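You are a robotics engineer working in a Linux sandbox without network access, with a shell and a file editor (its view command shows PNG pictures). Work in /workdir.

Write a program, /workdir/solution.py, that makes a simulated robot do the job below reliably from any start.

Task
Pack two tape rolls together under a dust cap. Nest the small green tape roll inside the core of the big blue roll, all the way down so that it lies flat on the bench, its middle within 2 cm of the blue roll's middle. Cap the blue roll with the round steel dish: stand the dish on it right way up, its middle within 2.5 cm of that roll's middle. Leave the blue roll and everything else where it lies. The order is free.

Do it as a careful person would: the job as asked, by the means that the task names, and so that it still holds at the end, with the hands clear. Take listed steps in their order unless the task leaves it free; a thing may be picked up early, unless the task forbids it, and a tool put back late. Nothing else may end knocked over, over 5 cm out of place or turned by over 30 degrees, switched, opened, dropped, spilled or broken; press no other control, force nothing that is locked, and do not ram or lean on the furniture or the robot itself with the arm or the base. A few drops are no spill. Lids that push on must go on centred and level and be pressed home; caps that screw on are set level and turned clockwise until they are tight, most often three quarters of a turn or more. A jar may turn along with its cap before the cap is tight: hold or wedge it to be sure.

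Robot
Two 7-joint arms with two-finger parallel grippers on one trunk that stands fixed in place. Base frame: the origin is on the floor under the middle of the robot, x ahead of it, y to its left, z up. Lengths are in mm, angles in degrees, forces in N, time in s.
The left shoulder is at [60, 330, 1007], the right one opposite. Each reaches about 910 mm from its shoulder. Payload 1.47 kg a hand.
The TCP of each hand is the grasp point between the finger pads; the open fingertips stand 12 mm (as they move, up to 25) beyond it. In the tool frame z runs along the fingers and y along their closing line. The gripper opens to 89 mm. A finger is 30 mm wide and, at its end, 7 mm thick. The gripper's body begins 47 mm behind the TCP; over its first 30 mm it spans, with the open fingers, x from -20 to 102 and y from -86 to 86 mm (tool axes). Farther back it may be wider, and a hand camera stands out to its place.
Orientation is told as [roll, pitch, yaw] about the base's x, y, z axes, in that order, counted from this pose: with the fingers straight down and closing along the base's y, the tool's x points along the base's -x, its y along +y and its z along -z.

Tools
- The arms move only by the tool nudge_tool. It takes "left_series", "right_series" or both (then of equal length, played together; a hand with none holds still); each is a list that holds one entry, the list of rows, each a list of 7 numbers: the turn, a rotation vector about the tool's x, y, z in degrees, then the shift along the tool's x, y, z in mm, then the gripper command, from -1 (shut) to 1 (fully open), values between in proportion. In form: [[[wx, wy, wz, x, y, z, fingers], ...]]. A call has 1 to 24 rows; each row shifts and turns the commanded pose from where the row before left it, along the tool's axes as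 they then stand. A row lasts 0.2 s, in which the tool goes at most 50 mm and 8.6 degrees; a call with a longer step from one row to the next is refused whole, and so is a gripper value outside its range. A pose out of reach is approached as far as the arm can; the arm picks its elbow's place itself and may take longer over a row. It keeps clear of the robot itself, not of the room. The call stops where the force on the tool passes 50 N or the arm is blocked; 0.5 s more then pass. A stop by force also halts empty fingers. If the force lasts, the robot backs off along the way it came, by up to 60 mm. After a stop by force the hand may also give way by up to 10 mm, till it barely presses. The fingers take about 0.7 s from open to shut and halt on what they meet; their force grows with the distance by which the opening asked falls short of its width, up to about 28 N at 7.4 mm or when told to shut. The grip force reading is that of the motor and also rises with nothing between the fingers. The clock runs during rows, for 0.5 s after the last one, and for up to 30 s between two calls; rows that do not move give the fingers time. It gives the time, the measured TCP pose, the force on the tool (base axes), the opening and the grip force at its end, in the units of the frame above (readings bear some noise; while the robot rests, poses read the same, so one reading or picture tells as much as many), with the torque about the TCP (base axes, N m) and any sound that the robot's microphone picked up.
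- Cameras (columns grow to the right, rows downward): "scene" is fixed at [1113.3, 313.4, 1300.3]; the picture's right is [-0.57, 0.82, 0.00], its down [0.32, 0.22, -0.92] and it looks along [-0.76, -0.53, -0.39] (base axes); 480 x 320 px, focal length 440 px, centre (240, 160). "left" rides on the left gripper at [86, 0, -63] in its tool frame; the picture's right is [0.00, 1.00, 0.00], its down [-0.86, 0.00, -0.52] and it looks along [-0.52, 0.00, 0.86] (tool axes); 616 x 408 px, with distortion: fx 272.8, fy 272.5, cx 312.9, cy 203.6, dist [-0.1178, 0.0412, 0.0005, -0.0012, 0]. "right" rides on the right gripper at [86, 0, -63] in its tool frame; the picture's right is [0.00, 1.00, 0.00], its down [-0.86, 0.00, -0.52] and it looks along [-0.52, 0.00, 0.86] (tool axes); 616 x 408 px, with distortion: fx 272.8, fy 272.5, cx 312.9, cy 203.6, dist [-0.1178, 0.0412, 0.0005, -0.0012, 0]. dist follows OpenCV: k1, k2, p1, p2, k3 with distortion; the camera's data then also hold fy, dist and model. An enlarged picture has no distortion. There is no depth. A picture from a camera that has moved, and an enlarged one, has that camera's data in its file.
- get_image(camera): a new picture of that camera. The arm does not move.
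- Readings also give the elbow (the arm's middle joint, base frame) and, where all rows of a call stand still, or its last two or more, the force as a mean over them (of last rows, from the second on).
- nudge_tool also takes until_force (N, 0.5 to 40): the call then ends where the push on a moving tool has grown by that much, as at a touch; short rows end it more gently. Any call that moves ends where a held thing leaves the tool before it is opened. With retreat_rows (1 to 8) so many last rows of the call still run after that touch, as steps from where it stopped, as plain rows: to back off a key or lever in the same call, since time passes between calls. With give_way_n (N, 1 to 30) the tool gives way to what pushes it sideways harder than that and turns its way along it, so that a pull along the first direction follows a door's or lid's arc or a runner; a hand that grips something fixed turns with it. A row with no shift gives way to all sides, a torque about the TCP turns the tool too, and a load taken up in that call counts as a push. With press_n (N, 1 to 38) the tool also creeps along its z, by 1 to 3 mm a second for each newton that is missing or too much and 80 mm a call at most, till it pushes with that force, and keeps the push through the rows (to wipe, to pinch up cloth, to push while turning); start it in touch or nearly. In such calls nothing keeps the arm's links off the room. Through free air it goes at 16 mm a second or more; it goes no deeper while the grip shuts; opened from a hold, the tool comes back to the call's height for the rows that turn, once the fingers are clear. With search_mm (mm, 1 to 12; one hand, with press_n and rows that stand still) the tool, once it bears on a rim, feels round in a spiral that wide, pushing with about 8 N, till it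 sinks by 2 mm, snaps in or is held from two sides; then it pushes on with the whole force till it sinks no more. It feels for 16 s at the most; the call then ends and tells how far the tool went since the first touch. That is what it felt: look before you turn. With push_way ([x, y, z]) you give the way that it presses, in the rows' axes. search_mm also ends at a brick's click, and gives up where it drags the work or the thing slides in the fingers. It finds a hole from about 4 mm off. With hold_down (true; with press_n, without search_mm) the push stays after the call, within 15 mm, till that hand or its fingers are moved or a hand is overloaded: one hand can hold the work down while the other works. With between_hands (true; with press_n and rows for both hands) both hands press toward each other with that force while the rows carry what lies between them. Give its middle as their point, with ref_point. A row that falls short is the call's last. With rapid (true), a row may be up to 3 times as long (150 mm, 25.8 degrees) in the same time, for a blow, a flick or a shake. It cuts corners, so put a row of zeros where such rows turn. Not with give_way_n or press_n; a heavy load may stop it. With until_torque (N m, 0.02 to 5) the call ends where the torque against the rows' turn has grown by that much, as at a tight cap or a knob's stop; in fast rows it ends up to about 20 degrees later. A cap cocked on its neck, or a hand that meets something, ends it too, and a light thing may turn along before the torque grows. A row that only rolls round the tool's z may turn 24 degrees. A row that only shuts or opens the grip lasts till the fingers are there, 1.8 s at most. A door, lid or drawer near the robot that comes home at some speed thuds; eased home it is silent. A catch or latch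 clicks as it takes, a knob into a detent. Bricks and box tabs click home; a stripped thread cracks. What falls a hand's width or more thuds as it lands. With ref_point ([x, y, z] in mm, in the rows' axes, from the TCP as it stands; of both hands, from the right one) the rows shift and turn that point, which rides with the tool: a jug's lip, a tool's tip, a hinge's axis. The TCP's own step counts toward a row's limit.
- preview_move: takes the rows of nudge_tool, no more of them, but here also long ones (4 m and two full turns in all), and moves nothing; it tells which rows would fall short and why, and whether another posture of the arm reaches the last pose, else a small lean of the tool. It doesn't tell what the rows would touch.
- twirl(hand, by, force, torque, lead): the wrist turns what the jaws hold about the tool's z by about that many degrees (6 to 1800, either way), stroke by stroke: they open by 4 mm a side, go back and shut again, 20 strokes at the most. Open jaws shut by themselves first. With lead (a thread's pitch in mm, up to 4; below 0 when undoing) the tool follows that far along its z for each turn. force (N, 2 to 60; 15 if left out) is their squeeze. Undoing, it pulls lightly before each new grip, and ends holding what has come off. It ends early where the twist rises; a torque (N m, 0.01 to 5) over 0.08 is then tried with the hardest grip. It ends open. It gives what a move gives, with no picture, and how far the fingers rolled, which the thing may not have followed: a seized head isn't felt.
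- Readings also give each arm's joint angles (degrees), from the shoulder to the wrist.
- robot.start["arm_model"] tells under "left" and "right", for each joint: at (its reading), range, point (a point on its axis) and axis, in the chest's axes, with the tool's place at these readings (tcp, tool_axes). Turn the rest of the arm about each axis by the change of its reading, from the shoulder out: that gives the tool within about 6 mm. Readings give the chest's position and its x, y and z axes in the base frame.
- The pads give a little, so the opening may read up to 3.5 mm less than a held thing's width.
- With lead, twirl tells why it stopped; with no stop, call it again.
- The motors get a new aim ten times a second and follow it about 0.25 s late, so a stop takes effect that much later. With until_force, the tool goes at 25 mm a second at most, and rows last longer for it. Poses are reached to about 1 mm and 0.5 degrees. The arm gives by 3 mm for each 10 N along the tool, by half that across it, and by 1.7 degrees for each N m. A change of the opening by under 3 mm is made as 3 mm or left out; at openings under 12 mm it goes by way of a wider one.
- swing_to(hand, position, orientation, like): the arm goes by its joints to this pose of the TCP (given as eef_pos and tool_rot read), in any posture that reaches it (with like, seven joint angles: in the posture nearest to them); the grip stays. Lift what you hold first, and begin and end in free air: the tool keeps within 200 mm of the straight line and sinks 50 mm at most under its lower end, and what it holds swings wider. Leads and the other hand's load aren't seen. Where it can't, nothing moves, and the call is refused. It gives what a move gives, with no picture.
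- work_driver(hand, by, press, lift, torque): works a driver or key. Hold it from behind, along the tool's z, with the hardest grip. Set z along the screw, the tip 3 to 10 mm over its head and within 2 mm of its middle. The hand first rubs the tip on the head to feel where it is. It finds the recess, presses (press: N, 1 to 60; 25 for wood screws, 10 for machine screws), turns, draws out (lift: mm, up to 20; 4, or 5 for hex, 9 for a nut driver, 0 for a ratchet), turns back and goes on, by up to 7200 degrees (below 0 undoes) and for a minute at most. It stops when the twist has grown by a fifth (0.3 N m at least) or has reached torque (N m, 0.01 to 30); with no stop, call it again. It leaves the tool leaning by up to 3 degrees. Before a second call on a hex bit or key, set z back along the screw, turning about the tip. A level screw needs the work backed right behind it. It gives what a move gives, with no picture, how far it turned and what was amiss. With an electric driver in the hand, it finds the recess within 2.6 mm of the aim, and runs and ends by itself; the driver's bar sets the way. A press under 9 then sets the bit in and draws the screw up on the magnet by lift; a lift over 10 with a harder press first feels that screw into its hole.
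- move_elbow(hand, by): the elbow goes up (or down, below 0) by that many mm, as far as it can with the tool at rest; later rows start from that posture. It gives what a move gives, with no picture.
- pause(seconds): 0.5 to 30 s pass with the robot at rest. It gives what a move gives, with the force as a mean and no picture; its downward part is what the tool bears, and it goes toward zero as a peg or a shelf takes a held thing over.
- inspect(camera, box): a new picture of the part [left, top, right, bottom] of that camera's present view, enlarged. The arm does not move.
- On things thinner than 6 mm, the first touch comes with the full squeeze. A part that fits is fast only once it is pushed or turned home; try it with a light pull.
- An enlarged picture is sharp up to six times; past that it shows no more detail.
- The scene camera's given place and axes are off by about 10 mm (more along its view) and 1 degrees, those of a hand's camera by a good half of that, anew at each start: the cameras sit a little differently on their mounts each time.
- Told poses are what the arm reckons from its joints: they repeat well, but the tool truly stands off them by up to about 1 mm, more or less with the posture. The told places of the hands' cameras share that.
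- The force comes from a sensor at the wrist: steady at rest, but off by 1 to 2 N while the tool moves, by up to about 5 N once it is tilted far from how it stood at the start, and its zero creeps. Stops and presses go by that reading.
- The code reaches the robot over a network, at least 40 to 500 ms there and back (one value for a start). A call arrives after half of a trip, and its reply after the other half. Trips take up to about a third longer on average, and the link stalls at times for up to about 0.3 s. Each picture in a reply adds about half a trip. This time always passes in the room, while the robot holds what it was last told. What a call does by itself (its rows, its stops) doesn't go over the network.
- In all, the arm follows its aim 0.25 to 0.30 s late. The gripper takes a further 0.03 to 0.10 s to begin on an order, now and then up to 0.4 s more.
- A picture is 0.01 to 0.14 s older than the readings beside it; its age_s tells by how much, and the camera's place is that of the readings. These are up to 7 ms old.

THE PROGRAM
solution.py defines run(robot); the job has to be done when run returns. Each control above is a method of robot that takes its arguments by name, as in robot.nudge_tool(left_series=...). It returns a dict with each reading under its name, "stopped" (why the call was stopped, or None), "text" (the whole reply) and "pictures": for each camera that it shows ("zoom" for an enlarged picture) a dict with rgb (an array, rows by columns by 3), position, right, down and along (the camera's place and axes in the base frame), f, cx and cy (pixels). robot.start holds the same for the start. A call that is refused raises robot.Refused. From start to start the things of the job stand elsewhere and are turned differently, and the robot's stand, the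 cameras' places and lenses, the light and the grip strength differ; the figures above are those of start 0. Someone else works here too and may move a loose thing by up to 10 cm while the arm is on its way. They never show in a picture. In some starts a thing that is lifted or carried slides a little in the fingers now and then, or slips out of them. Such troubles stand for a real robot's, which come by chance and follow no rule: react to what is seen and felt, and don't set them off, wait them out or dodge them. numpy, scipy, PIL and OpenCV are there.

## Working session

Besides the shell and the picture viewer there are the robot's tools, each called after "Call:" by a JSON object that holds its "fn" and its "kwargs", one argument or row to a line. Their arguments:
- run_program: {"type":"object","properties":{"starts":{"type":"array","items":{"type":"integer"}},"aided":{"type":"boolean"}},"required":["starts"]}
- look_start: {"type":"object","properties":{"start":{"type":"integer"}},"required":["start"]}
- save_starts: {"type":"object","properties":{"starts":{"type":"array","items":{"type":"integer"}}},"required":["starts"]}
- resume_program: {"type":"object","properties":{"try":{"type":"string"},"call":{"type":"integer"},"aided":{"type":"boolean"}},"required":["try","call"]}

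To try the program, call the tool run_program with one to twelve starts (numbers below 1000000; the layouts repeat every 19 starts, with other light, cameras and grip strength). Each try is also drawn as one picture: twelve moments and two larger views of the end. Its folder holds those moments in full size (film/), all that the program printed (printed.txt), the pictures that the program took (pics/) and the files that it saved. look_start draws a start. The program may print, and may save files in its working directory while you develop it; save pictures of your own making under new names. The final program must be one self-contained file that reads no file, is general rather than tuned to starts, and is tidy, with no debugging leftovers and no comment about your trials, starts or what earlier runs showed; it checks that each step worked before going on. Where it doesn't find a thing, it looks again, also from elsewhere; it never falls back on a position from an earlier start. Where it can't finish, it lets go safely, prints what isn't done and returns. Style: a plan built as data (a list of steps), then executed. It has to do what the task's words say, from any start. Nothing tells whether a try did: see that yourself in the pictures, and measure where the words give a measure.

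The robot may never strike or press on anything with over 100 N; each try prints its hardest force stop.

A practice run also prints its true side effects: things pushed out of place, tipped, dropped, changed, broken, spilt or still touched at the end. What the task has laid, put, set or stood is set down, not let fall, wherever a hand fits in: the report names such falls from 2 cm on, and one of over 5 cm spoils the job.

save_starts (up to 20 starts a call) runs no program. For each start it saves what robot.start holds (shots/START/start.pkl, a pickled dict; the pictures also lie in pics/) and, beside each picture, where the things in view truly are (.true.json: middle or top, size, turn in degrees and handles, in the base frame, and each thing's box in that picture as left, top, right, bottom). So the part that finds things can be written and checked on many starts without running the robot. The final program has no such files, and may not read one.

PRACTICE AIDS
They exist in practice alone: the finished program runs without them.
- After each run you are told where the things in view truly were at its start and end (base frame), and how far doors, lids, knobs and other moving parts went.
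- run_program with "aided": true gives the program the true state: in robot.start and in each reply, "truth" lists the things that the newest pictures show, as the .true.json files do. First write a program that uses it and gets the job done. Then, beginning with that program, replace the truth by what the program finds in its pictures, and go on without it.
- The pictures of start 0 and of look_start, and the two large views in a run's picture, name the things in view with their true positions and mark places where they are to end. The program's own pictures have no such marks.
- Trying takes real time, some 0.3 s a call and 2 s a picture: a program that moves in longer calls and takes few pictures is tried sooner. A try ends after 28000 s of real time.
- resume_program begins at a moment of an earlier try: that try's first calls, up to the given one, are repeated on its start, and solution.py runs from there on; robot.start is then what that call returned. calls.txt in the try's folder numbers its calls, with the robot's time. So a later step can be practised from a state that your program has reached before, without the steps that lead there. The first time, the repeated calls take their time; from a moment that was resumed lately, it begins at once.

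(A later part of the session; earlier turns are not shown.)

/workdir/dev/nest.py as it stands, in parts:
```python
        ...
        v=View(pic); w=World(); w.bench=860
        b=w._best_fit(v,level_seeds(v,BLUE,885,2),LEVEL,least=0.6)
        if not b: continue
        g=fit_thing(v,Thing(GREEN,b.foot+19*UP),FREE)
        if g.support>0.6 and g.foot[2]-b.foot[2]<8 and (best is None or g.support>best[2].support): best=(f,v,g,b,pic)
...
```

Call:
{"fn": "run_program", "kwargs": {
  "starts": [205,206,207,208,209,210,211,212,213,214]
}}

```text
start 205: the program ran to its end; ended at 73 s after 64 calls; force stops 0; side effects: none; picture: runs/033_start205/film.png
truly, at the start (base frame, mm): insulating tape middle [532.0, -217.0, 869.0], turned -138.0 degrees; bench front top [570.0, 125.0, 860.0], turned -90.0 degrees; parts dish middle [594.0, 157.0, 881.0], turned 16.0 degrees; masking tape middle [646.0, -121.0, 872.0], turned -90.0 degrees; insulating tape middle [610.0, -306.0, 869.0], turned -90.0 degrees
truly, at the end (base frame, mm): insulating tape middle [642.0, -122.0, 869.0], turned -137.0 degrees; bench front top [570.0, 125.0, 860.0], turned -90.0 degrees; parts dish middle [644.0, -121.0, 906.0], turned 15.0 degrees; masking tape middle [646.0, -122.0, 872.0], turned -90.0 degrees; insulating tape middle [610.0, -306.0, 869.0], turned -90.0 degrees
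truly, parts that move: aileron trim knob turns from -90 (shut) to 90 (open) degrees: -0 at the start, -0 to -0 on the way, -0 at the end; transmitter switch turns from -12 (shut) to 12 (open) degrees: -12 at the start, -12 to -12 on the way, -12 at the end; flap lever turns from -25 (shut) to 25 (open) degrees: -25 at the start, -25 to -25 on the way, -25 at the end; aileron stick turns from 0 (shut) to 25 (open) degrees: 0 at the start, 0 to 0 on the way, 0 at the end; servo horn turns from -62 (shut) to 62 (open) degrees: 20 at the start, 20 to 20 on the way, 20 at the end; tester switch turns from -12 (shut) to 12 (open) degrees: -12 at the start, -12 to -12 on the way, -12 at the end; tester knob turns from -120 (shut) to 120 (open) degrees: -0 at the start, -0 to -0 on the way, -0 at the end

start 206: the program ran to its end; ended at 87 s after 78 calls; force stops 0; side effects: none; picture: runs/033_start206/film.png
truly, at the start (base frame, mm): insulating tape middle [482.0, -252.0, 869.0], turned -31.0 degrees; bench front top [570.0, 175.0, 860.0], turned -90.0 degrees; parts dish middle [536.0, 233.0, 881.0], turned -157.0 degrees; masking tape middle [608.0, -202.0, 872.0], turned -90.0 degrees; transmitter switch middle [779.0, -95.0, 905.0], turned to -12.0 degrees (shut -12.0, open 12.0); blue tape wrap middle [819.0, 161.0, 863.0], turned -166.0 degrees; flap lever middle [829.0, -104.0, 922.0], turned to -25.0 degrees (shut -25.0, open 25.0); black battery lead middle [798.0, 266.0, 871.0]; red supply lead middle [846.0, 164.0, 880.0]; black heat-shrink middle [853.0, 200.0, 904.0], turned -90.0 degrees; black supply lead middle [849.0, 162.0, 880.0]; yellow data tail middle [835.0, 236.0, 895.0]; teal data tail middle [835.0, 234.0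, 893.0]
truly, at the end (base frame, mm): bench front top [570.0, 175.0, 860.0], turned -90.0 degrees; parts dish middle [605.0, -204.0, 906.0], turned -157.0 degrees; masking tape middle [606.0, -205.0, 872.0], turned -91.0 degrees; insulating tape middle [610.0, -450.0, 869.0], turned -90.0 degrees
truly, parts that move: transmitter switch turns from -12 (shut) to 12 (open) degrees: -12 at the start, -12 to -12 on the way, -12 at the end; flap lever turns from -25 (shut) to 25 (open) degrees: -25 at the start, -25 to -25 on the way, -25 at the end; aileron trim knob turns from -90 (shut) to 90 (open) degrees: -0 at the start, -0 to -0 on the way, -0 at the end; servo horn turns from -62 (shut) to 62 (open) degrees: 20 at the start, 20 to 20 on the way, 20 at the end; aileron stick turns from 0 (shut) to 25 (open) degrees: 0 at the start, 0 to 0 on the way, 0 at the end; tester switch turns from -12 (shut) to 12 (open) degrees: -12 at the start, -12 to -12 on the way, -12 at the end; tester knob turns from -120 (shut) to 120 (open) degrees: -0 at the start, -0 to -0 on the way, -0 at the end; bench scale tare button slides from 0 (shut) to 2 (open) mm: -0 at the start, -0 to -0 on the way, -0 at the end
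Setback: the green roll has been moved.

start 207: the program ran to its end; ended at 91 s after 65 calls; force stops 0; side effects: none; picture: runs/033_start207/film.png
truly, at the start (base frame, mm): insulating tape middle [574.0, -236.0, 869.0], turned 142.0 degrees; bench front top [620.0, 175.0, 860.0], turned -90.0 degrees; parts dish middle [674.0, 304.0, 881.0], turned -2.0 degrees; masking tape middle [596.0, -104.0, 872.0], turned -90.0 degrees; insulating tape middle [660.0, -376.0, 869.0], turned -90.0 degrees
truly, at the end (base frame, mm): bench front top [620.0, 175.0, 860.0], turned -90.0 degrees; parts dish middle [596.0, -105.0, 906.0], turned -1.0 degrees; masking tape middle [597.0, -105.0, 872.0], turned -90.0 degrees; insulating tape middle [660.0, -376.0, 869.0], turned -90.0 degrees
truly, parts that move: aileron trim knob turns from -90 (shut) to 90 (open) degrees: -0 at the start, -0 to -0 on the way, -0 at the end; servo horn turns from -62 (shut) to 62 (open) degrees: 20 at the start, 20 to 20 on the way, 20 at the end; transmitter switch turns from -12 (shut) to 12 (open) degrees: -12 at the start, -12 to -12 on the way, -12 at the end; aileron stick turns from 0 (shut) to 25 (open) degrees: 0 at the start, 0 to 0 on the way, 0 at the end; flap lever turns from -25 (shut) to 25 (open) degrees: -25 at the start, -25 to -25 on the way, -25 at the end; tester switch turns from -12 (shut) to 12 (open) degrees: -12 at the start, -12 to -12 on the way, -12 at the end; tester knob turns from -120 (shut) to 120 (open) degrees: -0 at the start, -0 to -0 on the way, -0 at the end

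start 208: the program ran to its end; ended at 72 s after 64 calls; force stops 0; side effects: none; picture: runs/033_start208/film.png
truly, at the start (base frame, mm): insulating tape middle [593.0, -457.0, 869.0], turned -57.0 degrees; bench front top [620.0, 175.0, 860.0], turned -90.0 degrees; parts dish middle [649.0, 166.0, 881.0], turned 115.0 degrees; masking tape middle [685.0, -5.0, 872.0], turned -90.0 degrees
truly, at the end (base frame, mm): insulating tape middle [684.0, -7.0, 869.0], turned -26.0 degrees; bench front top [620.0, 175.0, 860.0], turned -90.0 degrees; parts dish middle [683.0, -6.0, 906.0], turned 115.0 degrees; masking tape middle [685.0, -6.0, 872.0], turned -90.0 degrees; insulating tape middle [660.0, -363.0, 869.0], turned -90.0 degrees
truly, parts that move: servo horn turns from -62 (shut) to 62 (open) degrees: 20 at the start, 20 to 20 on the way, 20 at the end; bench scale tare button slides from 0 (shut) to 2 (open) mm: -0 at the start, -0 to -0 on the way, -0 at the end; aileron trim knob turns from -90 (shut) to 90 (open) degrees: -0 at the start, -0 to -0 on the way, -0 at the end; tester knob turns from -120 (shut) to 120 (open) degrees: -0 at the start, -0 to -0 on the way, -0 at the end; tester switch turns from -12 (shut) to 12 (open) degrees: -12 at the start, -12 to -12 on the way, -12 at the end; aileron stick turns from 0 (shut) to 25 (open) degrees: 0 at the start, 0 to 0 on the way, 0 at the end; transmitter switch turns from -12 (shut) to 12 (open) degrees: -12 at the start, -12 to -12 on the way, -12 at the end; flap lever turns from -25 (shut) to 25 (open) degrees: -25 at the start, -25 to -25 on the way, -25 at the end

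start 209: the program ran to its end; ended at 65 s after 64 calls; force stops 0; side effects: none; picture: runs/033_start209/film.png
truly, at the start (base frame, mm): insulating tape middle [522.0, -286.0, 869.0], turned 16.0 degrees; bench front top [620.0, 175.0, 860.0], turned -90.0 degrees; parts dish middle [630.0, 59.0, 881.0], turned -1.0 degrees; masking tape middle [661.0, -270.0, 872.0], turned -90.0 degrees; insulating tape middle [660.0, -398.0, 869.0], turned -90.0 degrees
truly, at the end (base frame, mm): insulating tape middle [661.0, -270.0, 869.0], turned 14.0 degrees; bench front top [620.0, 175.0, 860.0], turned -90.0 degrees; parts dish middle [660.0, -271.0, 906.0], turned -1.0 degrees; masking tape middle [661.0, -270.0, 872.0], turned -90.0 degrees; insulating tape middle [660.0, -398.0, 869.0], turned -90.0 degrees
truly, parts that move: servo horn turns from -62 (shut) to 62 (open) degrees: 20 at the start, 20 to 20 on the way, 20 at the end; aileron trim knob turns from -90 (shut) to 90 (open) degrees: -0 at the start, -0 to -0 on the way, -0 at the end; transmitter switch turns from -12 (shut) to 12 (open) degrees: -12 at the start, -12 to -12 on the way, -12 at the end; aileron stick turns from 0 (shut) to 25 (open) degrees: 0 at the start, 0 to 0 on the way, 0 at the end; flap lever turns from -25 (shut) to 25 (open) degrees: -25 at the start, -25 to -25 on the way, -25 at the end; tester switch turns from -12 (shut) to 12 (open) degrees: -12 at the start, -12 to -12 on the way, -12 at the end; tester knob turns from -120 (shut) to 120 (open) degrees: -0 at the start, -0 to -0 on the way, -0 at the end

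start 210: the program ran to its end; ended at 91 s after 94 calls; force stops 0; side effects: none; picture: runs/033_start210/film.png
truly, at the start (base frame, mm): insulating tape middle [603.0, -143.0, 869.0], turned -132.0 degrees; bench front top [520.0, 225.0, 860.0], turned -90.0 degrees; parts dish middle [515.0, 295.0, 881.0], turned 10.0 degrees; masking tape middle [493.0, -8.0, 872.0], turned -90.0 degrees; insulating tape middle [560.0, -294.0, 869.0], turned -90.0 degrees; black battery lead middle [748.0, 316.0, 871.0]; battery plug middle [716.0, 426.0, 894.0], turned -90.0 degrees; red battery lead middle [751.0, 323.0, 871.0]; aileron trim knob middle [732.0, -155.0, 910.0], turned to -0.0 degrees (shut -90.0, open 90.0); flight controller middle [763.0, 312.0, 869.0], turned 46.0 degrees; blue tape wrap middle [769.0, 211.0, 863.0], turned -166.0 degrees; transmitter switch middle [729.0, -45.0, 905.0], turned to -12.0 degrees (shut -12.0, open 12.0); yellow data tail middle [785.0, 286.0, 895.0]; teal data tail middle [785.0, 284.0, 893.0]; receiver plug middle [779.0, 266.0, 868.0], turned 46.0 degrees; black heat-shrink middle [803.0, 250.0, 904.0], turned -90.0 degrees
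truly, at the end (base frame, mm): bench front top [520.0, 225.0, 860.0], turned -90.0 degrees; parts dish middle [493.0, -7.0, 906.0], turned 10.0 degrees; masking tape middle [493.0, -8.0, 872.0], turned -90.0 degrees; insulating tape middle [560.0, -294.0, 869.0], turned -90.0 degrees; vice jaw middle [399.0, -830.0, 930.0], slid to 0.0 (shut 0.0, open 80.0); bench scale tare button middle [689.0, -570.0, 879.0], slid to -0.0 (shut 0.0, open 2.0); battery plug middle [716.0, 426.0, 894.0], turned -90.0 degrees; vice screw bar middle [325.0, -830.0, 906.0], turned to 0.0 degrees (shut 0.0, open -200.0); flight battery middle [716.0, 462.0, 876.0], turned -90.0 degrees; test servo lead middle [714.0, -382.0, 861.0]; servo horn middle [719.0, -312.0, 901.0], turned to 20.0 degrees (shut -62.0, open 62.0); flux brush middle [688.0, -665.0, 864.0], turned 90.0 degrees
truly, parts that move: aileron trim knob turns from -90 (shut) to 90 (open) degrees: -0 at the start, -0 to -0 on the way, -0 at the end; transmitter switch turns from -12 (shut) to 12 (open) degrees: -12 at the start, -12 to -12 on the way, -12 at the end; aileron stick turns from 0 (shut) to 25 (open) degrees: 0 at the start, 0 to 0 on the way, 0 at the end; flap lever turns from -25 (shut) to 25 (open) degrees: -25 at the start, -25 to -25 on the way, -25 at the end; tester switch turns from -12 (shut) to 12 (open) degrees: -12 at the start, -12 to -12 on the way, -12 at the end; tester knob turns from -120 (shut) to 120 (open) degrees: -0 at the start, -0 to -0 on the way, -0 at the end; servo horn turns from -62 (shut) to 62 (open) degrees: 20 at the start, 20 to 20 on the way, 20 at the end; vice jaw slides from 0 (shut) to 80 (open) mm: 0 at the start, 0 to 0 on the way, 0 at the end
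Setback: the green roll has been moved.
Setback: the move was stopped: stopped in row 7 (right hand): the held thing left the tool; the commanded pose is now the measured one.

start 211: the program ran to its end; ended at 69 s after 65 calls; force stops 0; side effects: none; picture: runs/033_start211/film.png
truly, at the start (base frame, mm): insulating tape middle [541.0, -94.0, 869.0], turned 88.0 degrees; bench front top [620.0, 175.0, 860.0], turned -90.0 degrees; parts dish middle [625.0, 284.0, 881.0], turned -44.0 degrees; masking tape middle [704.0, -65.0, 872.0], turned -90.0 degrees
truly, at the end (base frame, mm): bench front top [620.0, 175.0, 860.0], turned -90.0 degrees; parts dish middle [705.0, -65.0, 906.0], turned -44.0 degrees; masking tape middle [704.0, -65.0, 872.0], turned -90.0 degrees; insulating tape middle [660.0, -409.0, 869.0], turned -90.0 degrees
truly, parts that move: transmitter switch turns from -12 (shut) to 12 (open) degrees: -12 at the start, -12 to -12 on the way, -12 at the end; aileron trim knob turns from -90 (shut) to 90 (open) degrees: -0 at the start, -0 to -0 on the way, -0 at the end; flap lever turns from -25 (shut) to 25 (open) degrees: -25 at the start, -25 to -25 on the way, -25 at the end; aileron stick turns from 0 (shut) to 25 (open) degrees: 0 at the start, 0 to 0 on the way, 0 at the end; servo horn turns from -62 (shut) to 62 (open) degrees: 20 at the start, 20 to 20 on the way, 20 at the end; tester switch turns from -12 (shut) to 12 (open) degrees: -12 at the start, -12 to -12 on the way, -12 at the end; tester knob turns from -120 (shut) to 120 (open) degrees: -0 at the start, -0 to -0 on the way, -0 at the end

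start 212: the program ran to its end; ended at 83 s after 74 calls; force stops 0; side effects: none; picture: runs/033_start212/film.png
truly, at the start (base frame, mm): insulating tape middle [664.0, -39.0, 869.0], turned -6.0 degrees; bench front top [570.0, 175.0, 860.0], turned -90.0 degrees; parts dish middle [547.0, 256.0, 881.0], turned 11.0 degrees; masking tape middle [486.0, 38.0, 872.0], turned -90.0 degrees; insulating tape middle [610.0, -200.0, 869.0], turned -90.0 degrees; battery plug middle [766.0, 376.0, 894.0], turned -90.0 degrees; black battery lead middle [798.0, 266.0, 871.0]; red battery lead middle [801.0, 273.0, 871.0]; flight controller middle [813.0, 262.0, 869.0], turned 46.0 degrees
truly, at the end (base frame, mm): bench front top [570.0, 175.0, 860.0], turned -90.0 degrees; parts dish middle [486.0, 38.0, 906.0], turned 10.0 degrees; masking tape middle [487.0, 39.0, 872.0], turned -90.0 degrees; insulating tape middle [610.0, -200.0, 869.0], turned -90.0 degrees
truly, parts that move: transmitter switch turns from -12 (shut) to 12 (open) degrees: -12 at the start, -12 to -12 on the way, -12 at the end; flap lever turns from -25 (shut) to 25 (open) degrees: -25 at the start, -25 to -25 on the way, -25 at the end; aileron trim knob turns from -90 (shut) to 90 (open) degrees: -0 at the start, -0 to -0 on the way, -0 at the end; aileron stick turns from 0 (shut) to 25 (open) degrees: 0 at the start, 0 to 0 on the way, 0 at the end
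Setback: the green roll has been moved.

start 213: the program ran to its end; ended at 95 s after 65 calls; force stops 0; side effects: none; picture: runs/033_start213/film.png
truly, at the start (base frame, mm): insulating tape middle [437.0, 7.0, 869.0], turned -72.0 degrees; bench front top [520.0, 225.0, 860.0], turned -90.0 degrees; parts dish middle [553.0, 615.0, 881.0], turned -16.0 degrees; masking tape middle [447.0, 185.0, 872.0], turned -90.0 degrees; insulating tape middle [560.0, -68.0, 869.0], turned -90.0 degrees; battery plug middle [716.0, 426.0, 894.0], turned -90.0 degrees
truly, at the end (base frame, mm): bench front top [520.0, 225.0, 860.0], turned -90.0 degrees; parts dish middle [446.0, 188.0, 906.0], turned -62.0 degrees; masking tape middle [447.0, 187.0, 872.0], turned -90.0 degrees; vice jaw middle [400.0, -830.0, 930.0], slid to 0.0 (shut 0.0, open 80.0); vice screw bar middle [325.0, -830.0, 906.0], turned to 0.0 degrees (shut 0.0, open -200.0); flight battery middle [716.0, 462.0, 876.0], turned -90.0 degrees; test servo lead middle [714.0, -381.0, 861.0]; servo horn middle [719.0, -311.0, 901.0], turned to 20.0 degrees (shut -62.0, open 62.0); flux brush middle [688.0, -665.0, 864.0], turned 90.0 degrees
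truly, parts that move: transmitter switch turns from -12 (shut) to 12 (open) degrees: -12 at the start, -12 to -12 on the way, -12 at the end; aileron trim knob turns from -90 (shut) to 90 (open) degrees: -0 at the start, -0 to -0 on the way, -0 at the end; flap lever turns from -25 (shut) to 25 (open) degrees: -25 at the start, -25 to -25 on the way, -25 at the end; aileron stick turns from 0 (shut) to 25 (open) degrees: 0 at the start, 0 to 0 on the way, 0 at the end; tweezers prong turns from 0 (shut) to 5 (open) degrees: -0 at the start, -0 to -0 on the way, -0 at the end; vice jaw slides from 0 (shut) to 80 (open) mm: 0 at the start, 0 to 0 on the way, 0 at the end; vice screw bar turns from 0 (shut) to -200 (open) degrees: 0 at the start, 0 to 0 on the way, 0 at the end; servo horn turns from -62 (shut) to 62 (open) degrees: 20 at the start, 20 to 20 on the way, 20 at the end

start 214: the program ran to its end; ended at 72 s after 62 calls; force stops 0; side effects: none; picture: runs/033_start214/film.png
truly, at the start (base frame, mm): insulating tape middle [561.0, -284.0, 869.0], turned -113.0 degrees; bench front top [620.0, 225.0, 860.0], turned -90.0 degrees; parts dish middle [604.0, 192.0, 881.0], turned -103.0 degrees; masking tape middle [682.0, -10.0, 872.0], turned -90.0 degrees; insulating tape middle [660.0, -328.0, 869.0], turned -90.0 degrees
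truly, at the end (base frame, mm): insulating tape middle [680.0, -10.0, 869.0], turned -99.0 degrees; bench front top [620.0, 225.0, 860.0], turned -90.0 degrees; parts dish middle [681.0, -11.0, 906.0], turned -101.0 degrees; masking tape middle [682.0, -10.0, 872.0], turned -90.0 degrees; insulating tape middle [660.0, -328.0, 869.0], turned -90.0 degrees; vice screw bar middle [425.0, -830.0, 906.0], turned to 0.0 degrees (shut 0.0, open -200.0); vice jaw middle [499.0, -830.0, 930.0], slid to 0.0 (shut 0.0, open 80.0)
truly, parts that move: servo horn turns from -62 (shut) to 62 (open) degrees: 20 at the start, 20 to 20 on the way, 20 at the end; aileron trim knob turns from -90 (shut) to 90 (open) degrees: -0 at the start, -0 to -0 on the way, -0 at the end; aileron stick turns from 0 (shut) to 25 (open) degrees: 0 at the start, 0 to 0 on the way, 0 at the end; transmitter switch turns from -12 (shut) to 12 (open) degrees: -12 at the start, -12 to -12 on the way, -12 at the end; tester knob turns from -120 (shut) to 120 (open) degrees: -0 at the start, -0 to -0 on the way, -0 at the end; tester switch turns from -12 (shut) to 12 (open) degrees: -12 at the start, -12 to -12 on the way, -12 at the end; bench scale tare button slides from 0 (shut) to 2 (open) mm: -0 at the start, -0 to -0 on the way, -0 at the end; flap lever turns from -25 (shut) to 25 (open) degrees: -25 at the start, -25 to -25 on the way, -25 at the end
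```

Call:
{"fn": "run_program", "kwargs": {
  "starts": [215,216,217,218,219,220,221,222,223]
}}

```text
start 215: the program ran to its end; ended at 78 s after 75 calls; force stops 0; side effects: none; picture: runs/034_start215/film.png
truly, at the start (base frame, mm): insulating tape middle [559.0, -114.0, 869.0], turned 25.0 degrees; bench front top [620.0, 175.0, 860.0], turned -90.0 degrees; parts dish middle [593.0, 388.0, 881.0], turned -70.0 degrees; masking tape middle [531.0, 31.0, 872.0], turned -90.0 degrees; insulating tape middle [660.0, -133.0, 869.0], turned -90.0 degrees
truly, at the end (base frame, mm): bench front top [620.0, 175.0, 860.0], turned -90.0 degrees; parts dish middle [531.0, 30.0, 906.0], turned -69.0 degrees; masking tape middle [531.0, 31.0, 872.0], turned -90.0 degrees
truly, parts that move: transmitter switch turns from -12 (shut) to 12 (open) degrees: -12 at the start, -12 to -12 on the way, -12 at the end; aileron trim knob turns from -90 (shut) to 90 (open) degrees: -0 at the start, -0 to -0 on the way, -0 at the end; flap lever turns from -25 (shut) to 25 (open) degrees: -25 at the start, -25 to -25 on the way, -25 at the end; aileron stick turns from 0 (shut) to 25 (open) degrees: 0 at the start, 0 to 0 on the way, 0 at the end; servo horn turns from -62 (shut) to 62 (open) degrees: 20 at the start, 20 to 20 on the way, 20 at the end; tester switch turns from -12 (shut) to 12 (open) degrees: -12 at the start, -12 to -12 on the way, -12 at the end; tester knob turns from -120 (shut) to 120 (open) degrees: -0 at the start, -0 to -0 on the way, -0 at the end; tweezers prong turns from 0 (shut) to 5 (open) degrees: -0 at the start, -0 to -0 on the way, -0 at the end
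Setback: the dish has been moved.

start 216: the program ran to its end; ended at 71 s after 72 calls; force stops 0; side effects: none; picture: runs/034_start216/film.png
truly, at the start (base frame, mm): insulating tape middle [481.0, -263.0, 869.0], turned -115.0 degrees; bench front top [570.0, 225.0, 860.0], turned -90.0 degrees; parts dish middle [505.0, 292.0, 881.0], turned -177.0 degrees; masking tape middle [600.0, 12.0, 872.0], turned -90.0 degrees; insulating tape middle [610.0, -213.0, 869.0], turned -90.0 degrees
truly, at the end (base frame, mm): bench front top [570.0, 225.0, 860.0], turned -90.0 degrees; parts dish middle [601.0, 11.0, 906.0], turned -178.0 degrees; masking tape middle [601.0, 12.0, 872.0], turned -90.0 degrees; vice jaw middle [449.0, -830.0, 930.0], slid to 0.0 (shut 0.0, open 80.0); vice screw bar middle [375.0, -830.0, 906.0], turned to 0.0 degrees (shut 0.0, open -200.0); insulating tape middle [610.0, -213.0, 869.0], turned -90.0 degrees; bench scale tare button middle [739.0, -570.0, 879.0], slid to -0.0 (shut 0.0, open 2.0)
truly, parts that move: servo horn turns from -62 (shut) to 62 (open) degrees: 20 at the start, 20 to 20 on the way, 20 at the end; aileron trim knob turns from -90 (shut) to 90 (open) degrees: -0 at the start, -0 to -0 on the way, -0 at the end; transmitter switch turns from -12 (shut) to 12 (open) degrees: -12 at the start, -12 to -12 on the way, -12 at the end; aileron stick turns from 0 (shut) to 25 (open) degrees: 0 at the start, 0 to 0 on the way, 0 at the end; tester switch turns from -12 (shut) to 12 (open) degrees: -12 at the start, -12 to -12 on the way, -12 at the end; tester knob turns from -120 (shut) to 120 (open) degrees: -0 at the start, -0 to -0 on the way, -0 at the end; flap lever turns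 from -25 (shut) to 25 (open) degrees: -25 at the start, -25 to -25 on the way, -25 at the end; bench scale tare button slides from 0 (shut) to 2 (open) mm: -0 at the start, -0 to -0 on the way, -0 at the end
Setback: the green roll has been moved.

start 217: the program ran to its end; ended at 109 s after 79 calls; force stops 0; side effects: none; picture: runs/034_start217/film.png
truly, at the start (base frame, mm): insulating tape middle [538.0, -252.0, 869.0], turned 103.0 degrees; bench front top [520.0, 175.0, 860.0], turned -90.0 degrees; parts dish middle [509.0, 141.0, 881.0], turned -64.0 degrees; masking tape middle [446.0, -71.0, 872.0], turned -90.0 degrees; insulating tape middle [452.0, -300.0, 869.0], turned -90.0 degrees
truly, at the end (base frame, mm): bench front top [520.0, 175.0, 860.0], turned -90.0 degrees; parts dish middle [447.0, -72.0, 906.0], turned -64.0 degrees; masking tape middle [446.0, -71.0, 872.0], turned -90.0 degrees; insulating tape middle [452.0, -300.0, 869.0], turned -90.0 degrees; servo horn middle [719.0, -362.0, 901.0], turned to 20.0 degrees (shut -62.0, open 62.0); flight battery middle [716.0, 412.0, 876.0], turned -90.0 degrees; test servo lead middle [714.0, -432.0, 861.0]; black test servo middle [715.0, -350.0, 879.0], turned -90.0 degrees; vice jaw middle [399.0, -880.0, 930.0], slid to 0.0 (shut 0.0, open 80.0)
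truly, parts that move: aileron trim knob turns from -90 (shut) to 90 (open) degrees: -0 at the start, -0 to -0 on the way, -0 at the end; servo horn turns from -62 (shut) to 62 (open) degrees: 20 at the start, 20 to 20 on the way, 20 at the end; transmitter switch turns from -12 (shut) to 12 (open) degrees: -12 at the start, -12 to -12 on the way, -12 at the end; aileron stick turns from 0 (shut) to 25 (open) degrees: 0 at the start, 0 to 0 on the way, 0 at the end; flap lever turns from -25 (shut) to 25 (open) degrees: -25 at the start, -25 to -25 on the way, -25 at the end; tester switch turns from -12 (shut) to 12 (open) degrees: -12 at the start, -12 to -12 on the way, -12 at the end; tester knob turns from -120 (shut) to 120 (open) degrees: -0 at the start, -0 to -0 on the way, -0 at the end; vice jaw slides from 0 (shut) to 80 (open) mm: 0 at the start, 0 to 0 on the way, 0 at the end
Setback: the green roll has been moved.

start 218: the program ran to its end; ended at 82 s after 66 calls; force stops 0; side effects: none; picture: runs/034_start218/film.png
truly, at the start (base frame, mm): insulating tape middle [666.0, 177.0, 869.0], turned -11.0 degrees; bench front top [570.0, 225.0, 860.0], turned -90.0 degrees; parts dish middle [625.0, 463.0, 881.0], turned -84.0 degrees; masking tape middle [525.0, 291.0, 872.0], turned -90.0 degrees; bench scale tare button middle [739.0, -570.0, 879.0], slid to -0.0 (shut 0.0, open 2.0); servo horn middle [769.0, -312.0, 901.0], turned to 20.0 degrees (shut -62.0, open 62.0); test servo lead middle [764.0, -382.0, 861.0]
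truly, at the end (base frame, mm): bench front top [570.0, 225.0, 860.0], turned -90.0 degrees; parts dish middle [528.0, 290.0, 906.0], turned -83.0 degrees; masking tape middle [527.0, 291.0, 872.0], turned -90.0 degrees; vice jaw middle [449.0, -830.0, 930.0], slid to 0.0 (shut 0.0, open 80.0); vice screw bar middle [375.0, -830.0, 906.0], turned to 0.0 degrees (shut 0.0, open -200.0); bench scale tare button middle [739.0, -570.0, 879.0], slid to -0.0 (shut 0.0, open 2.0)
truly, parts that move: bench scale tare button slides from 0 (shut) to 2 (open) mm: -0 at the start, -0 to -0 on the way, -0 at the end; servo horn turns from -62 (shut) to 62 (open) degrees: 20 at the start, 20 to 20 on the way, 20 at the end; vice jaw slides from 0 (shut) to 80 (open) mm: 0 at the start, 0 to 0 on the way, 0 at the end; vice screw bar turns from 0 (shut) to -200 (open) degrees: 0 at the start, 0 to 0 on the way, 0 at the end; tweezers prong turns from 0 (shut) to 5 (open) degrees: -0 at the start, -0 to -0 on the way, -0 at the end

start 219: the program ran to its end; ended at 87 s after 65 calls; force stops 0; side effects: none; picture: runs/034_start219/film.png
truly, at the start (base frame, mm): insulating tape middle [561.0, -147.0, 869.0], turned -90.0 degrees; bench front top [520.0, 175.0, 860.0], turned -90.0 degrees; parts dish middle [536.0, 78.0, 881.0], turned 129.0 degrees; masking tape middle [430.0, -104.0, 872.0], turned -90.0 degrees; insulating tape middle [560.0, -332.0, 869.0], turned -90.0 degrees
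truly, at the end (base frame, mm): bench front top [520.0, 175.0, 860.0], turned -90.0 degrees; parts dish middle [429.0, -103.0, 906.0], turned 113.0 degrees; masking tape middle [431.0, -105.0, 872.0], turned -90.0 degrees; insulating tape middle [560.0, -332.0, 869.0], turned -90.0 degrees; servo horn middle [719.0, -362.0, 901.0], turned to 20.0 degrees (shut -62.0, open 62.0); test servo lead middle [714.0, -432.0, 861.0]; black test servo middle [715.0, -350.0, 879.0], turned -90.0 degrees; vice jaw middle [399.0, -880.0, 930.0], slid to 0.0 (shut 0.0, open 80.0)
truly, parts that move: transmitter switch turns from -12 (shut) to 12 (open) degrees: -12 at the start, -12 to -12 on the way, -12 at the end; aileron trim knob turns from -90 (shut) to 90 (open) degrees: -0 at the start, -0 to -0 on the way, -0 at the end; flap lever turns from -25 (shut) to 25 (open) degrees: -25 at the start, -25 to -25 on the way, -25 at the end; aileron stick turns from 0 (shut) to 25 (open) degrees: 0 at the start, 0 to 0 on the way, 0 at the end; servo horn turns from -62 (shut) to 62 (open) degrees: 20 at the start, 20 to 20 on the way, 20 at the end; tester switch turns from -12 (shut) to 12 (open) degrees: -12 at the start, -12 to -12 on the way, -12 at the end; tester knob turns from -120 (shut) to 120 (open) degrees: -0 at the start, -0 to -0 on the way, -0 at the end; vice jaw slides from 0 (shut) to 80 (open) mm: 0 at the start, 0 to 0 on the way, 0 at the end

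start 220: the program ran to its end; ended at 70 s after 72 calls; force stops 0; side effects: none; picture: runs/034_start220/film.png
truly, at the start (base frame, mm): insulating tape middle [481.0, -154.0, 869.0], turned -17.0 degrees; bench front top [570.0, 125.0, 860.0], turned -90.0 degrees; parts dish middle [505.0, 75.0, 881.0], turned 93.0 degrees; masking tape middle [651.0, 48.0, 872.0], turned -90.0 degrees; insulating tape middle [610.0, -278.0, 869.0], turned -90.0 degrees; battery plug middle [766.0, 326.0, 894.0], turned -90.0 degrees; black battery lead middle [798.0, 216.0, 871.0]; flight battery middle [766.0, 362.0, 876.0], turned -90.0 degrees; red battery lead middle [801.0, 223.0, 871.0]; flight controller middle [813.0, 212.0, 869.0], turned 46.0 degrees
truly, at the end (base frame, mm): bench front top [570.0, 125.0, 860.0], turned -90.0 degrees; parts dish middle [651.0, 47.0, 906.0], turned 92.0 degrees; masking tape middle [652.0, 47.0, 872.0], turned -90.0 degrees; insulating tape middle [610.0, -278.0, 869.0], turned -90.0 degrees
truly, parts that move: transmitter switch turns from -12 (shut) to 12 (open) degrees: -12 at the start, -12 to -12 on the way, -12 at the end; aileron trim knob turns from -90 (shut) to 90 (open) degrees: -0 at the start, -0 to -0 on the way, -0 at the end; flap lever turns from -25 (shut) to 25 (open) degrees: -25 at the start, -25 to -25 on the way, -25 at the end; aileron stick turns from 0 (shut) to 25 (open) degrees: 0 at the start, 0 to 0 on the way, 0 at the end; servo horn turns from -62 (shut) to 62 (open) degrees: 20 at the start, 20 to 20 on the way, 20 at the end; tester switch turns from -12 (shut) to 12 (open) degrees: -12 at the start, -12 to -12 on the way, -12 at the end
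Setback: the green roll has been moved.

start 221: the program ran to its end; ended at 68 s after 64 calls; force stops 0; side effects: none; picture: runs/034_start221/film.png
truly, at the start (base frame, mm): insulating tape middle [472.0, -135.0, 869.0], turned 98.0 degrees; bench front top [520.0, 125.0, 860.0], turned -90.0 degrees; parts dish middle [484.0, 383.0, 881.0], turned 25.0 degrees; masking tape middle [434.0, -14.0, 872.0], turned -90.0 degrees; insulating tape middle [560.0, -164.0, 869.0], turned -90.0 degrees; transmitter switch middle [729.0, -145.0, 905.0], turned to -12.0 degrees (shut -12.0, open 12.0)
truly, at the end (base frame, mm): bench front top [520.0, 125.0, 860.0], turned -90.0 degrees; parts dish middle [433.0, -16.0, 906.0], turned 24.0 degrees; masking tape middle [434.0, -14.0, 872.0], turned -90.0 degrees; servo horn middle [719.0, -412.0, 901.0], turned to 20.0 degrees (shut -62.0, open 62.0); black test servo middle [715.0, -400.0, 879.0], turned -90.0 degrees; test servo lead middle [714.0, -482.0, 861.0]; battery plug middle [716.0, 326.0, 894.0], turned -90.0 degrees; flight battery middle [716.0, 362.0, 876.0], turned -90.0 degrees; bench scale tare button middle [689.0, -670.0, 879.0], slid to -0.0 (shut 0.0, open 2.0); insulating tape middle [560.0, -164.0, 869.0], turned -90.0 degrees
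truly, parts that move: transmitter switch turns from -12 (shut) to 12 (open) degrees: -12 at the start, -12 to -12 on the way, -12 at the end; servo horn turns from -62 (shut) to 62 (open) degrees: 20 at the start, 20 to 20 on the way, 20 at the end; bench scale tare button slides from 0 (shut) to 2 (open) mm: -0 at the start, -0 to -0 on the way, -0 at the end; aileron trim knob turns from -90 (shut) to 90 (open) degrees: -0 at the start, -0 to -0 on the way, -0 at the end; flap lever turns from -25 (shut) to 25 (open) degrees: -25 at the start, -25 to -25 on the way, -25 at the end; aileron stick turns from 0 (shut) to 25 (open) degrees: 0 at the start, 0 to 0 on the way, 0 at the end; tester switch turns from -12 (shut) to 12 (open) degrees: -12 at the start, -12 to -12 on the way, -12 at the end

start 222: the program ran to its end; ended at 74 s after 73 calls; force stops 0; side effects: none; picture: runs/034_start222/film.png
truly, at the start (base frame, mm): insulating tape middle [572.0, -192.0, 869.0], turned -50.0 degrees; bench front top [620.0, 175.0, 860.0], turned -90.0 degrees; parts dish middle [645.0, 335.0, 881.0], turned -38.0 degrees; masking tape middle [559.0, -28.0, 872.0], turned -90.0 degrees; vice screw bar middle [425.0, -880.0, 906.0], turned to 0.0 degrees (shut 0.0, open -200.0); vice jaw middle [499.0, -880.0, 930.0], slid to 0.0 (shut 0.0, open 80.0)
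truly, at the end (base frame, mm): bench front top [620.0, 175.0, 860.0], turned -90.0 degrees; parts dish middle [559.0, -28.0, 906.0], turned -37.0 degrees; masking tape middle [559.0, -29.0, 872.0], turned -90.0 degrees
truly, parts that move: vice screw bar turns from 0 (shut) to -200 (open) degrees: 0 at the start, 0 to 0 on the way, 0 at the end; vice jaw slides from 0 (shut) to 80 (open) mm: 0 at the start, 0 to 0 on the way, 0 at the end; aileron trim knob turns from -90 (shut) to 90 (open) degrees: -0 at the start, -0 to -0 on the way, -0 at the end; transmitter switch turns from -12 (shut) to 12 (open) degrees: -12 at the start, -12 to -12 on the way, -12 at the end; servo horn turns from -62 (shut) to 62 (open) degrees: 20 at the start, 20 to 20 on the way, 20 at the end; aileron stick turns from 0 (shut) to 25 (open) degrees: 0 at the start, 0 to 0 on the way, 0 at the end; flap lever turns from -25 (shut) to 25 (open) degrees: -25 at the start, -25 to -25 on the way, -25 at the end; tester switch turns from -12 (shut) to 12 (open) degrees: -12 at the start, -12 to -12 on the way, -12 at the end
Setback: the green roll has been moved.

start 223: the program ran to its end; ended at 123 s after 95 calls; force stops 0; side effects: none; picture: runs/034_start223/film.png
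truly, at the start (base frame, mm): insulating tape middle [683.0, -353.0, 869.0], turned 154.0 degrees; bench front top [570.0, 175.0, 860.0], turned -90.0 degrees; parts dish middle [573.0, 319.0, 881.0], turned -137.0 degrees; masking tape middle [504.0, -14.0, 872.0], turned -90.0 degrees; vice jaw middle [449.0, -880.0, 930.0], slid to 0.0 (shut 0.0, open 80.0); vice screw bar middle [375.0, -880.0, 906.0], turned to 0.0 degrees (shut 0.0, open -200.0)
truly, at the end (base frame, mm): bench front top [570.0, 175.0, 860.0], turned -90.0 degrees; parts dish middle [502.0, -14.0, 906.0], turned -158.0 degrees; masking tape middle [504.0, -15.0, 872.0], turned -90.0 degrees; insulating tape middle [566.0, -300.0, 869.0], turned -90.0 degrees
truly, parts that move: vice jaw slides from 0 (shut) to 80 (open) mm: 0 at the start, 0 to 0 on the way, 0 at the end; vice screw bar turns from 0 (shut) to -200 (open) degrees: 0 at the start, 0 to 0 on the way, 0 at the end; servo horn turns from -62 (shut) to 62 (open) degrees: 20 at the start, 20 to 20 on the way, 20 at the end; aileron trim knob turns from -90 (shut) to 90 (open) degrees: -0 at the start, -0 to -0 on the way, -0 at the end; tester knob turns from -120 (shut) to 120 (open) degrees: -0 at the start, -0 to -0 on the way, -0 at the end; tester switch turns from -12 (shut) to 12 (open) degrees: -12 at the start, -12 to -12 on the way, -12 at the end; aileron stick turns from 0 (shut) to 25 (open) degrees: 0 at the start, 0 to 0 on the way, 0 at the end; transmitter switch turns from -12 (shut) to 12 (open) degrees: -12 at the start, -12 to -12 on the way, -12 at the end
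Setback: the move was stopped: stopped in row 9 (right hand): the held thing left the tool; the commanded pose is now the measured one.
Setback: the dish has been moved.
```

```bash
cd /workdir; sed -i 's/level_seeds(v,BLUE,885,2),LEVEL/[s for h in (885,895,875) for s in level_seeds(v,BLUE,h,2)],LEVEL/; s/g=fit_thing(v,Thing(GREEN,b.foot+19\*UP),FREE)/g=fit_thing(v,fit_thing(v,Thing(GREEN,b.foot+19*UP),SLIDE),FREE)/' dev/nest.py; python3 dev/nest.py 033 034
```

```text
033_start205 038_right.png offset 3.9 foot above blue foot 2.0 tilt 1.3 sup 0.82
033_start206 054_right.png offset 3.1 foot above blue foot 1.9 tilt 0.5 sup 0.82
033_start207 039_right.png offset 1.5 foot above blue foot 0.2 tilt 2.3 sup 0.79
033_start208 038_right.png offset 2.9 foot above blue foot 1.9 tilt 1.3 sup 0.79
033_start209 037_right.png offset 3.8 foot above blue foot -2.9 tilt 6.0 sup 0.78
033_start210 088_right.png offset 2.0 foot above blue foot 1.8 tilt 2.3 sup 0.79
033_start211 037_right.png offset 4.3 foot above blue foot 1.6 tilt 1.0 sup 0.81
033_start212 049_right.png offset 1.4 foot above blue foot 1.3 tilt 2.9 sup 0.86
033_start213 039_right.png offset 1.5 foot above blue foot -1.3 tilt 4.7 sup 0.72
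033_start214 035_right.png offset 3.5 foot above blue foot 2.0 tilt 0.7 sup 0.81
034_start215 037_right.png offset 1.2 foot above blue foot 0.8 tilt 2.4 sup 0.78
034_start216 046_right.png offset 5.9 foot above blue foot 0.4 tilt 2.0 sup 0.82
034_start217 055_right.png offset 3.7 foot above blue foot 3.0 tilt 1.3 sup 0.82
034_start218 /038_left.png offset 4.6 foot above blue foot 1.8 tilt 0.4 sup 0.83
034_start219 037_right.png offset 1.4 foot above blue foot 1.7 tilt 1.5 sup 0.79
034_start220 /048_left.png offset 6.0 foot above blue foot 1.4 tilt 1.9 sup 0.82
034_start221 /056_left.png offset 2.2 foot above blue foot 1.6 tilt 1.1 sup 0.85
034_start222 046_right.png offset 6.5 foot above blue foot -6.0 tilt 6.7 sup 0.65
034_start223 063_right.png offset 1.7 foot above blue foot 2.1 tilt 1.8 sup 0.78
```

View /tmp/g.png

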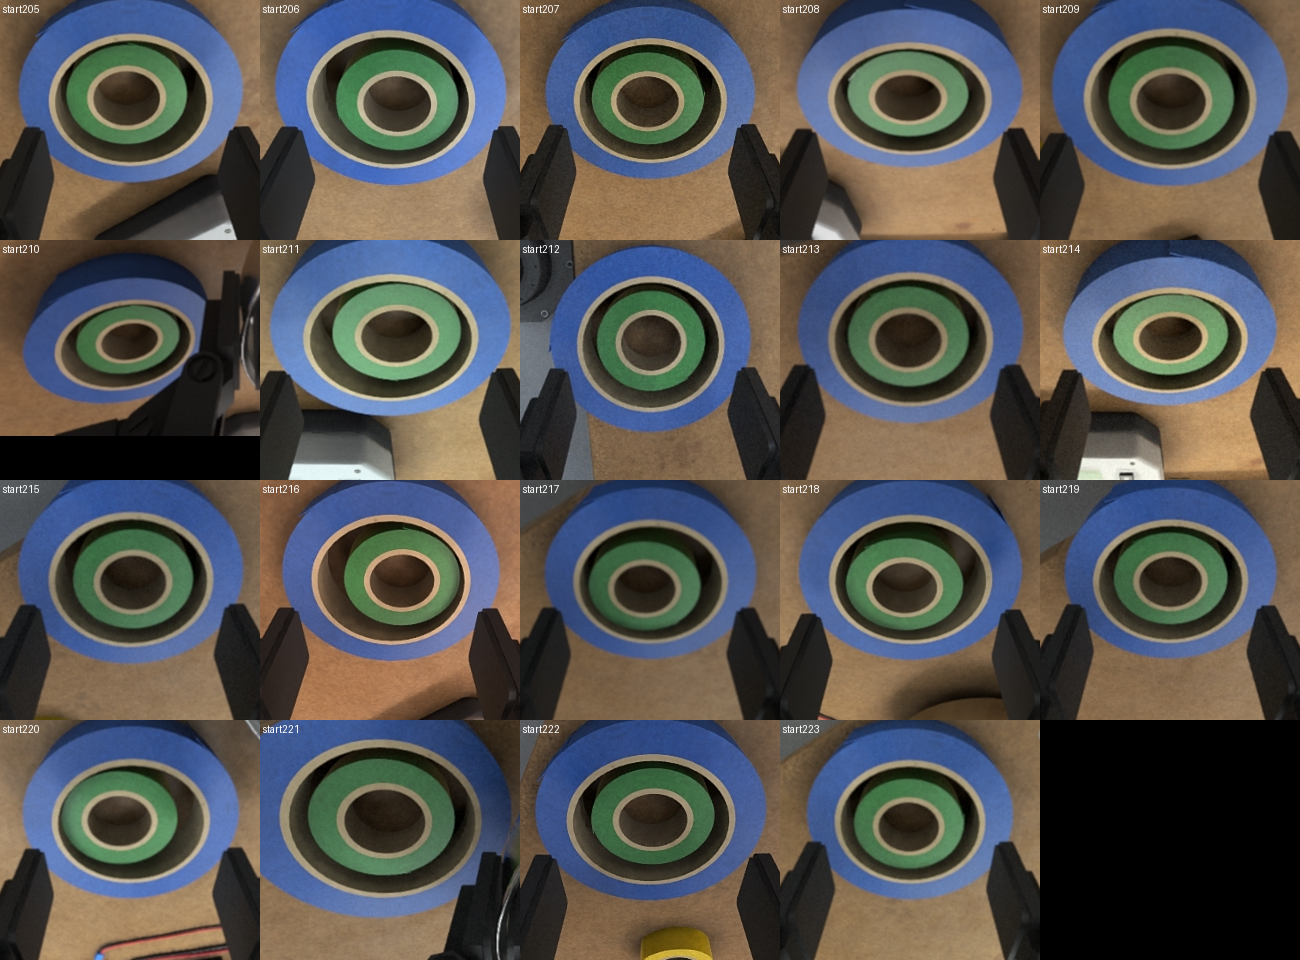

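```bash
cd /workdir; python3 - <<'E'
from PIL import Image
im=Image.new('RGB',(960,900))
for k,r in enumerate(('033_start210','034_start223')):
    im.paste(Image.open(f'/workdir/runs/{r}/film.png').crop((0,0,1280,600)).resize((960,450)),(0,450*k))
im.save('/tmp/g.png')
E
md5sum solution.py runs/034_start223/solution.py; grep -n "#" solution.py | grep -v "^[0-9]*:# ---" | cut -c1-130; grep -n "print(\|^import\|^from" solution.py
```

```text
0abcace036cb6401da3e8305eceab479  solution.py
0abcace036cb6401da3e8305eceab479  runs/034_start223/solution.py
48:# A rib runs along each finger's back; it begins this far behind the tip and makes the finger this thick.
827:# The fingers do not fit into the blue core beside the green roll, so they take that
828:# roll across by its upper half and lower it until they stand on the blue roll.
830:# The dish is pinched by its wall, the fingers leaning as the wall does; so it hangs level.
841:    held_opening: tuple      # the least and the most that a sound grip reads
843:    back_off: float          # the way along the fingers that takes them clear of the thing
844:    carry_height: float      # of its foot over the bench
845:    worst_sag: float         # how much lower it can hang after a slide
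846:    tolerance: float         # how well it is centred before it is lowered
978:    taken_at: Pose = None    # the tool's pose when the fingers shut
979:    held_with: Pose = None   # the tool's pose in the held thing's frame
980:    held_view: View = None   # the last view that bore this out
8:import itertools
9:import math
10:from collections.abc import Callable
11:from contextlib import suppress
12:from dataclasses import dataclass, field, replace
14:import cv2
15:import numpy as np
16:from scipy.ndimage import map_coordinates, maximum_filter
17:from scipy.optimize import least_squares
18:from scipy.spatial.transform import Rotation
1373:            print(f"Setback: {failure}.")
1382:        print("Not done: the green roll is not nested in the blue roll.")
1384:        print("Not done: the dish does not cap the blue roll.")
```

View /tmp/g.png

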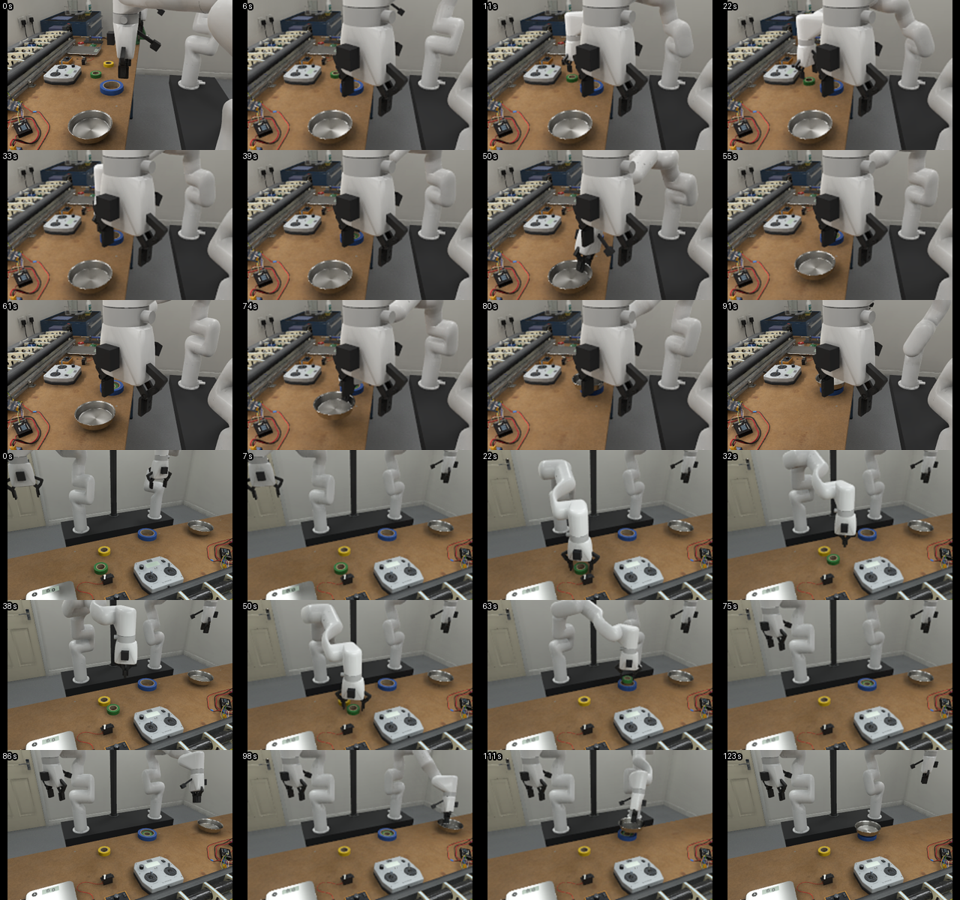

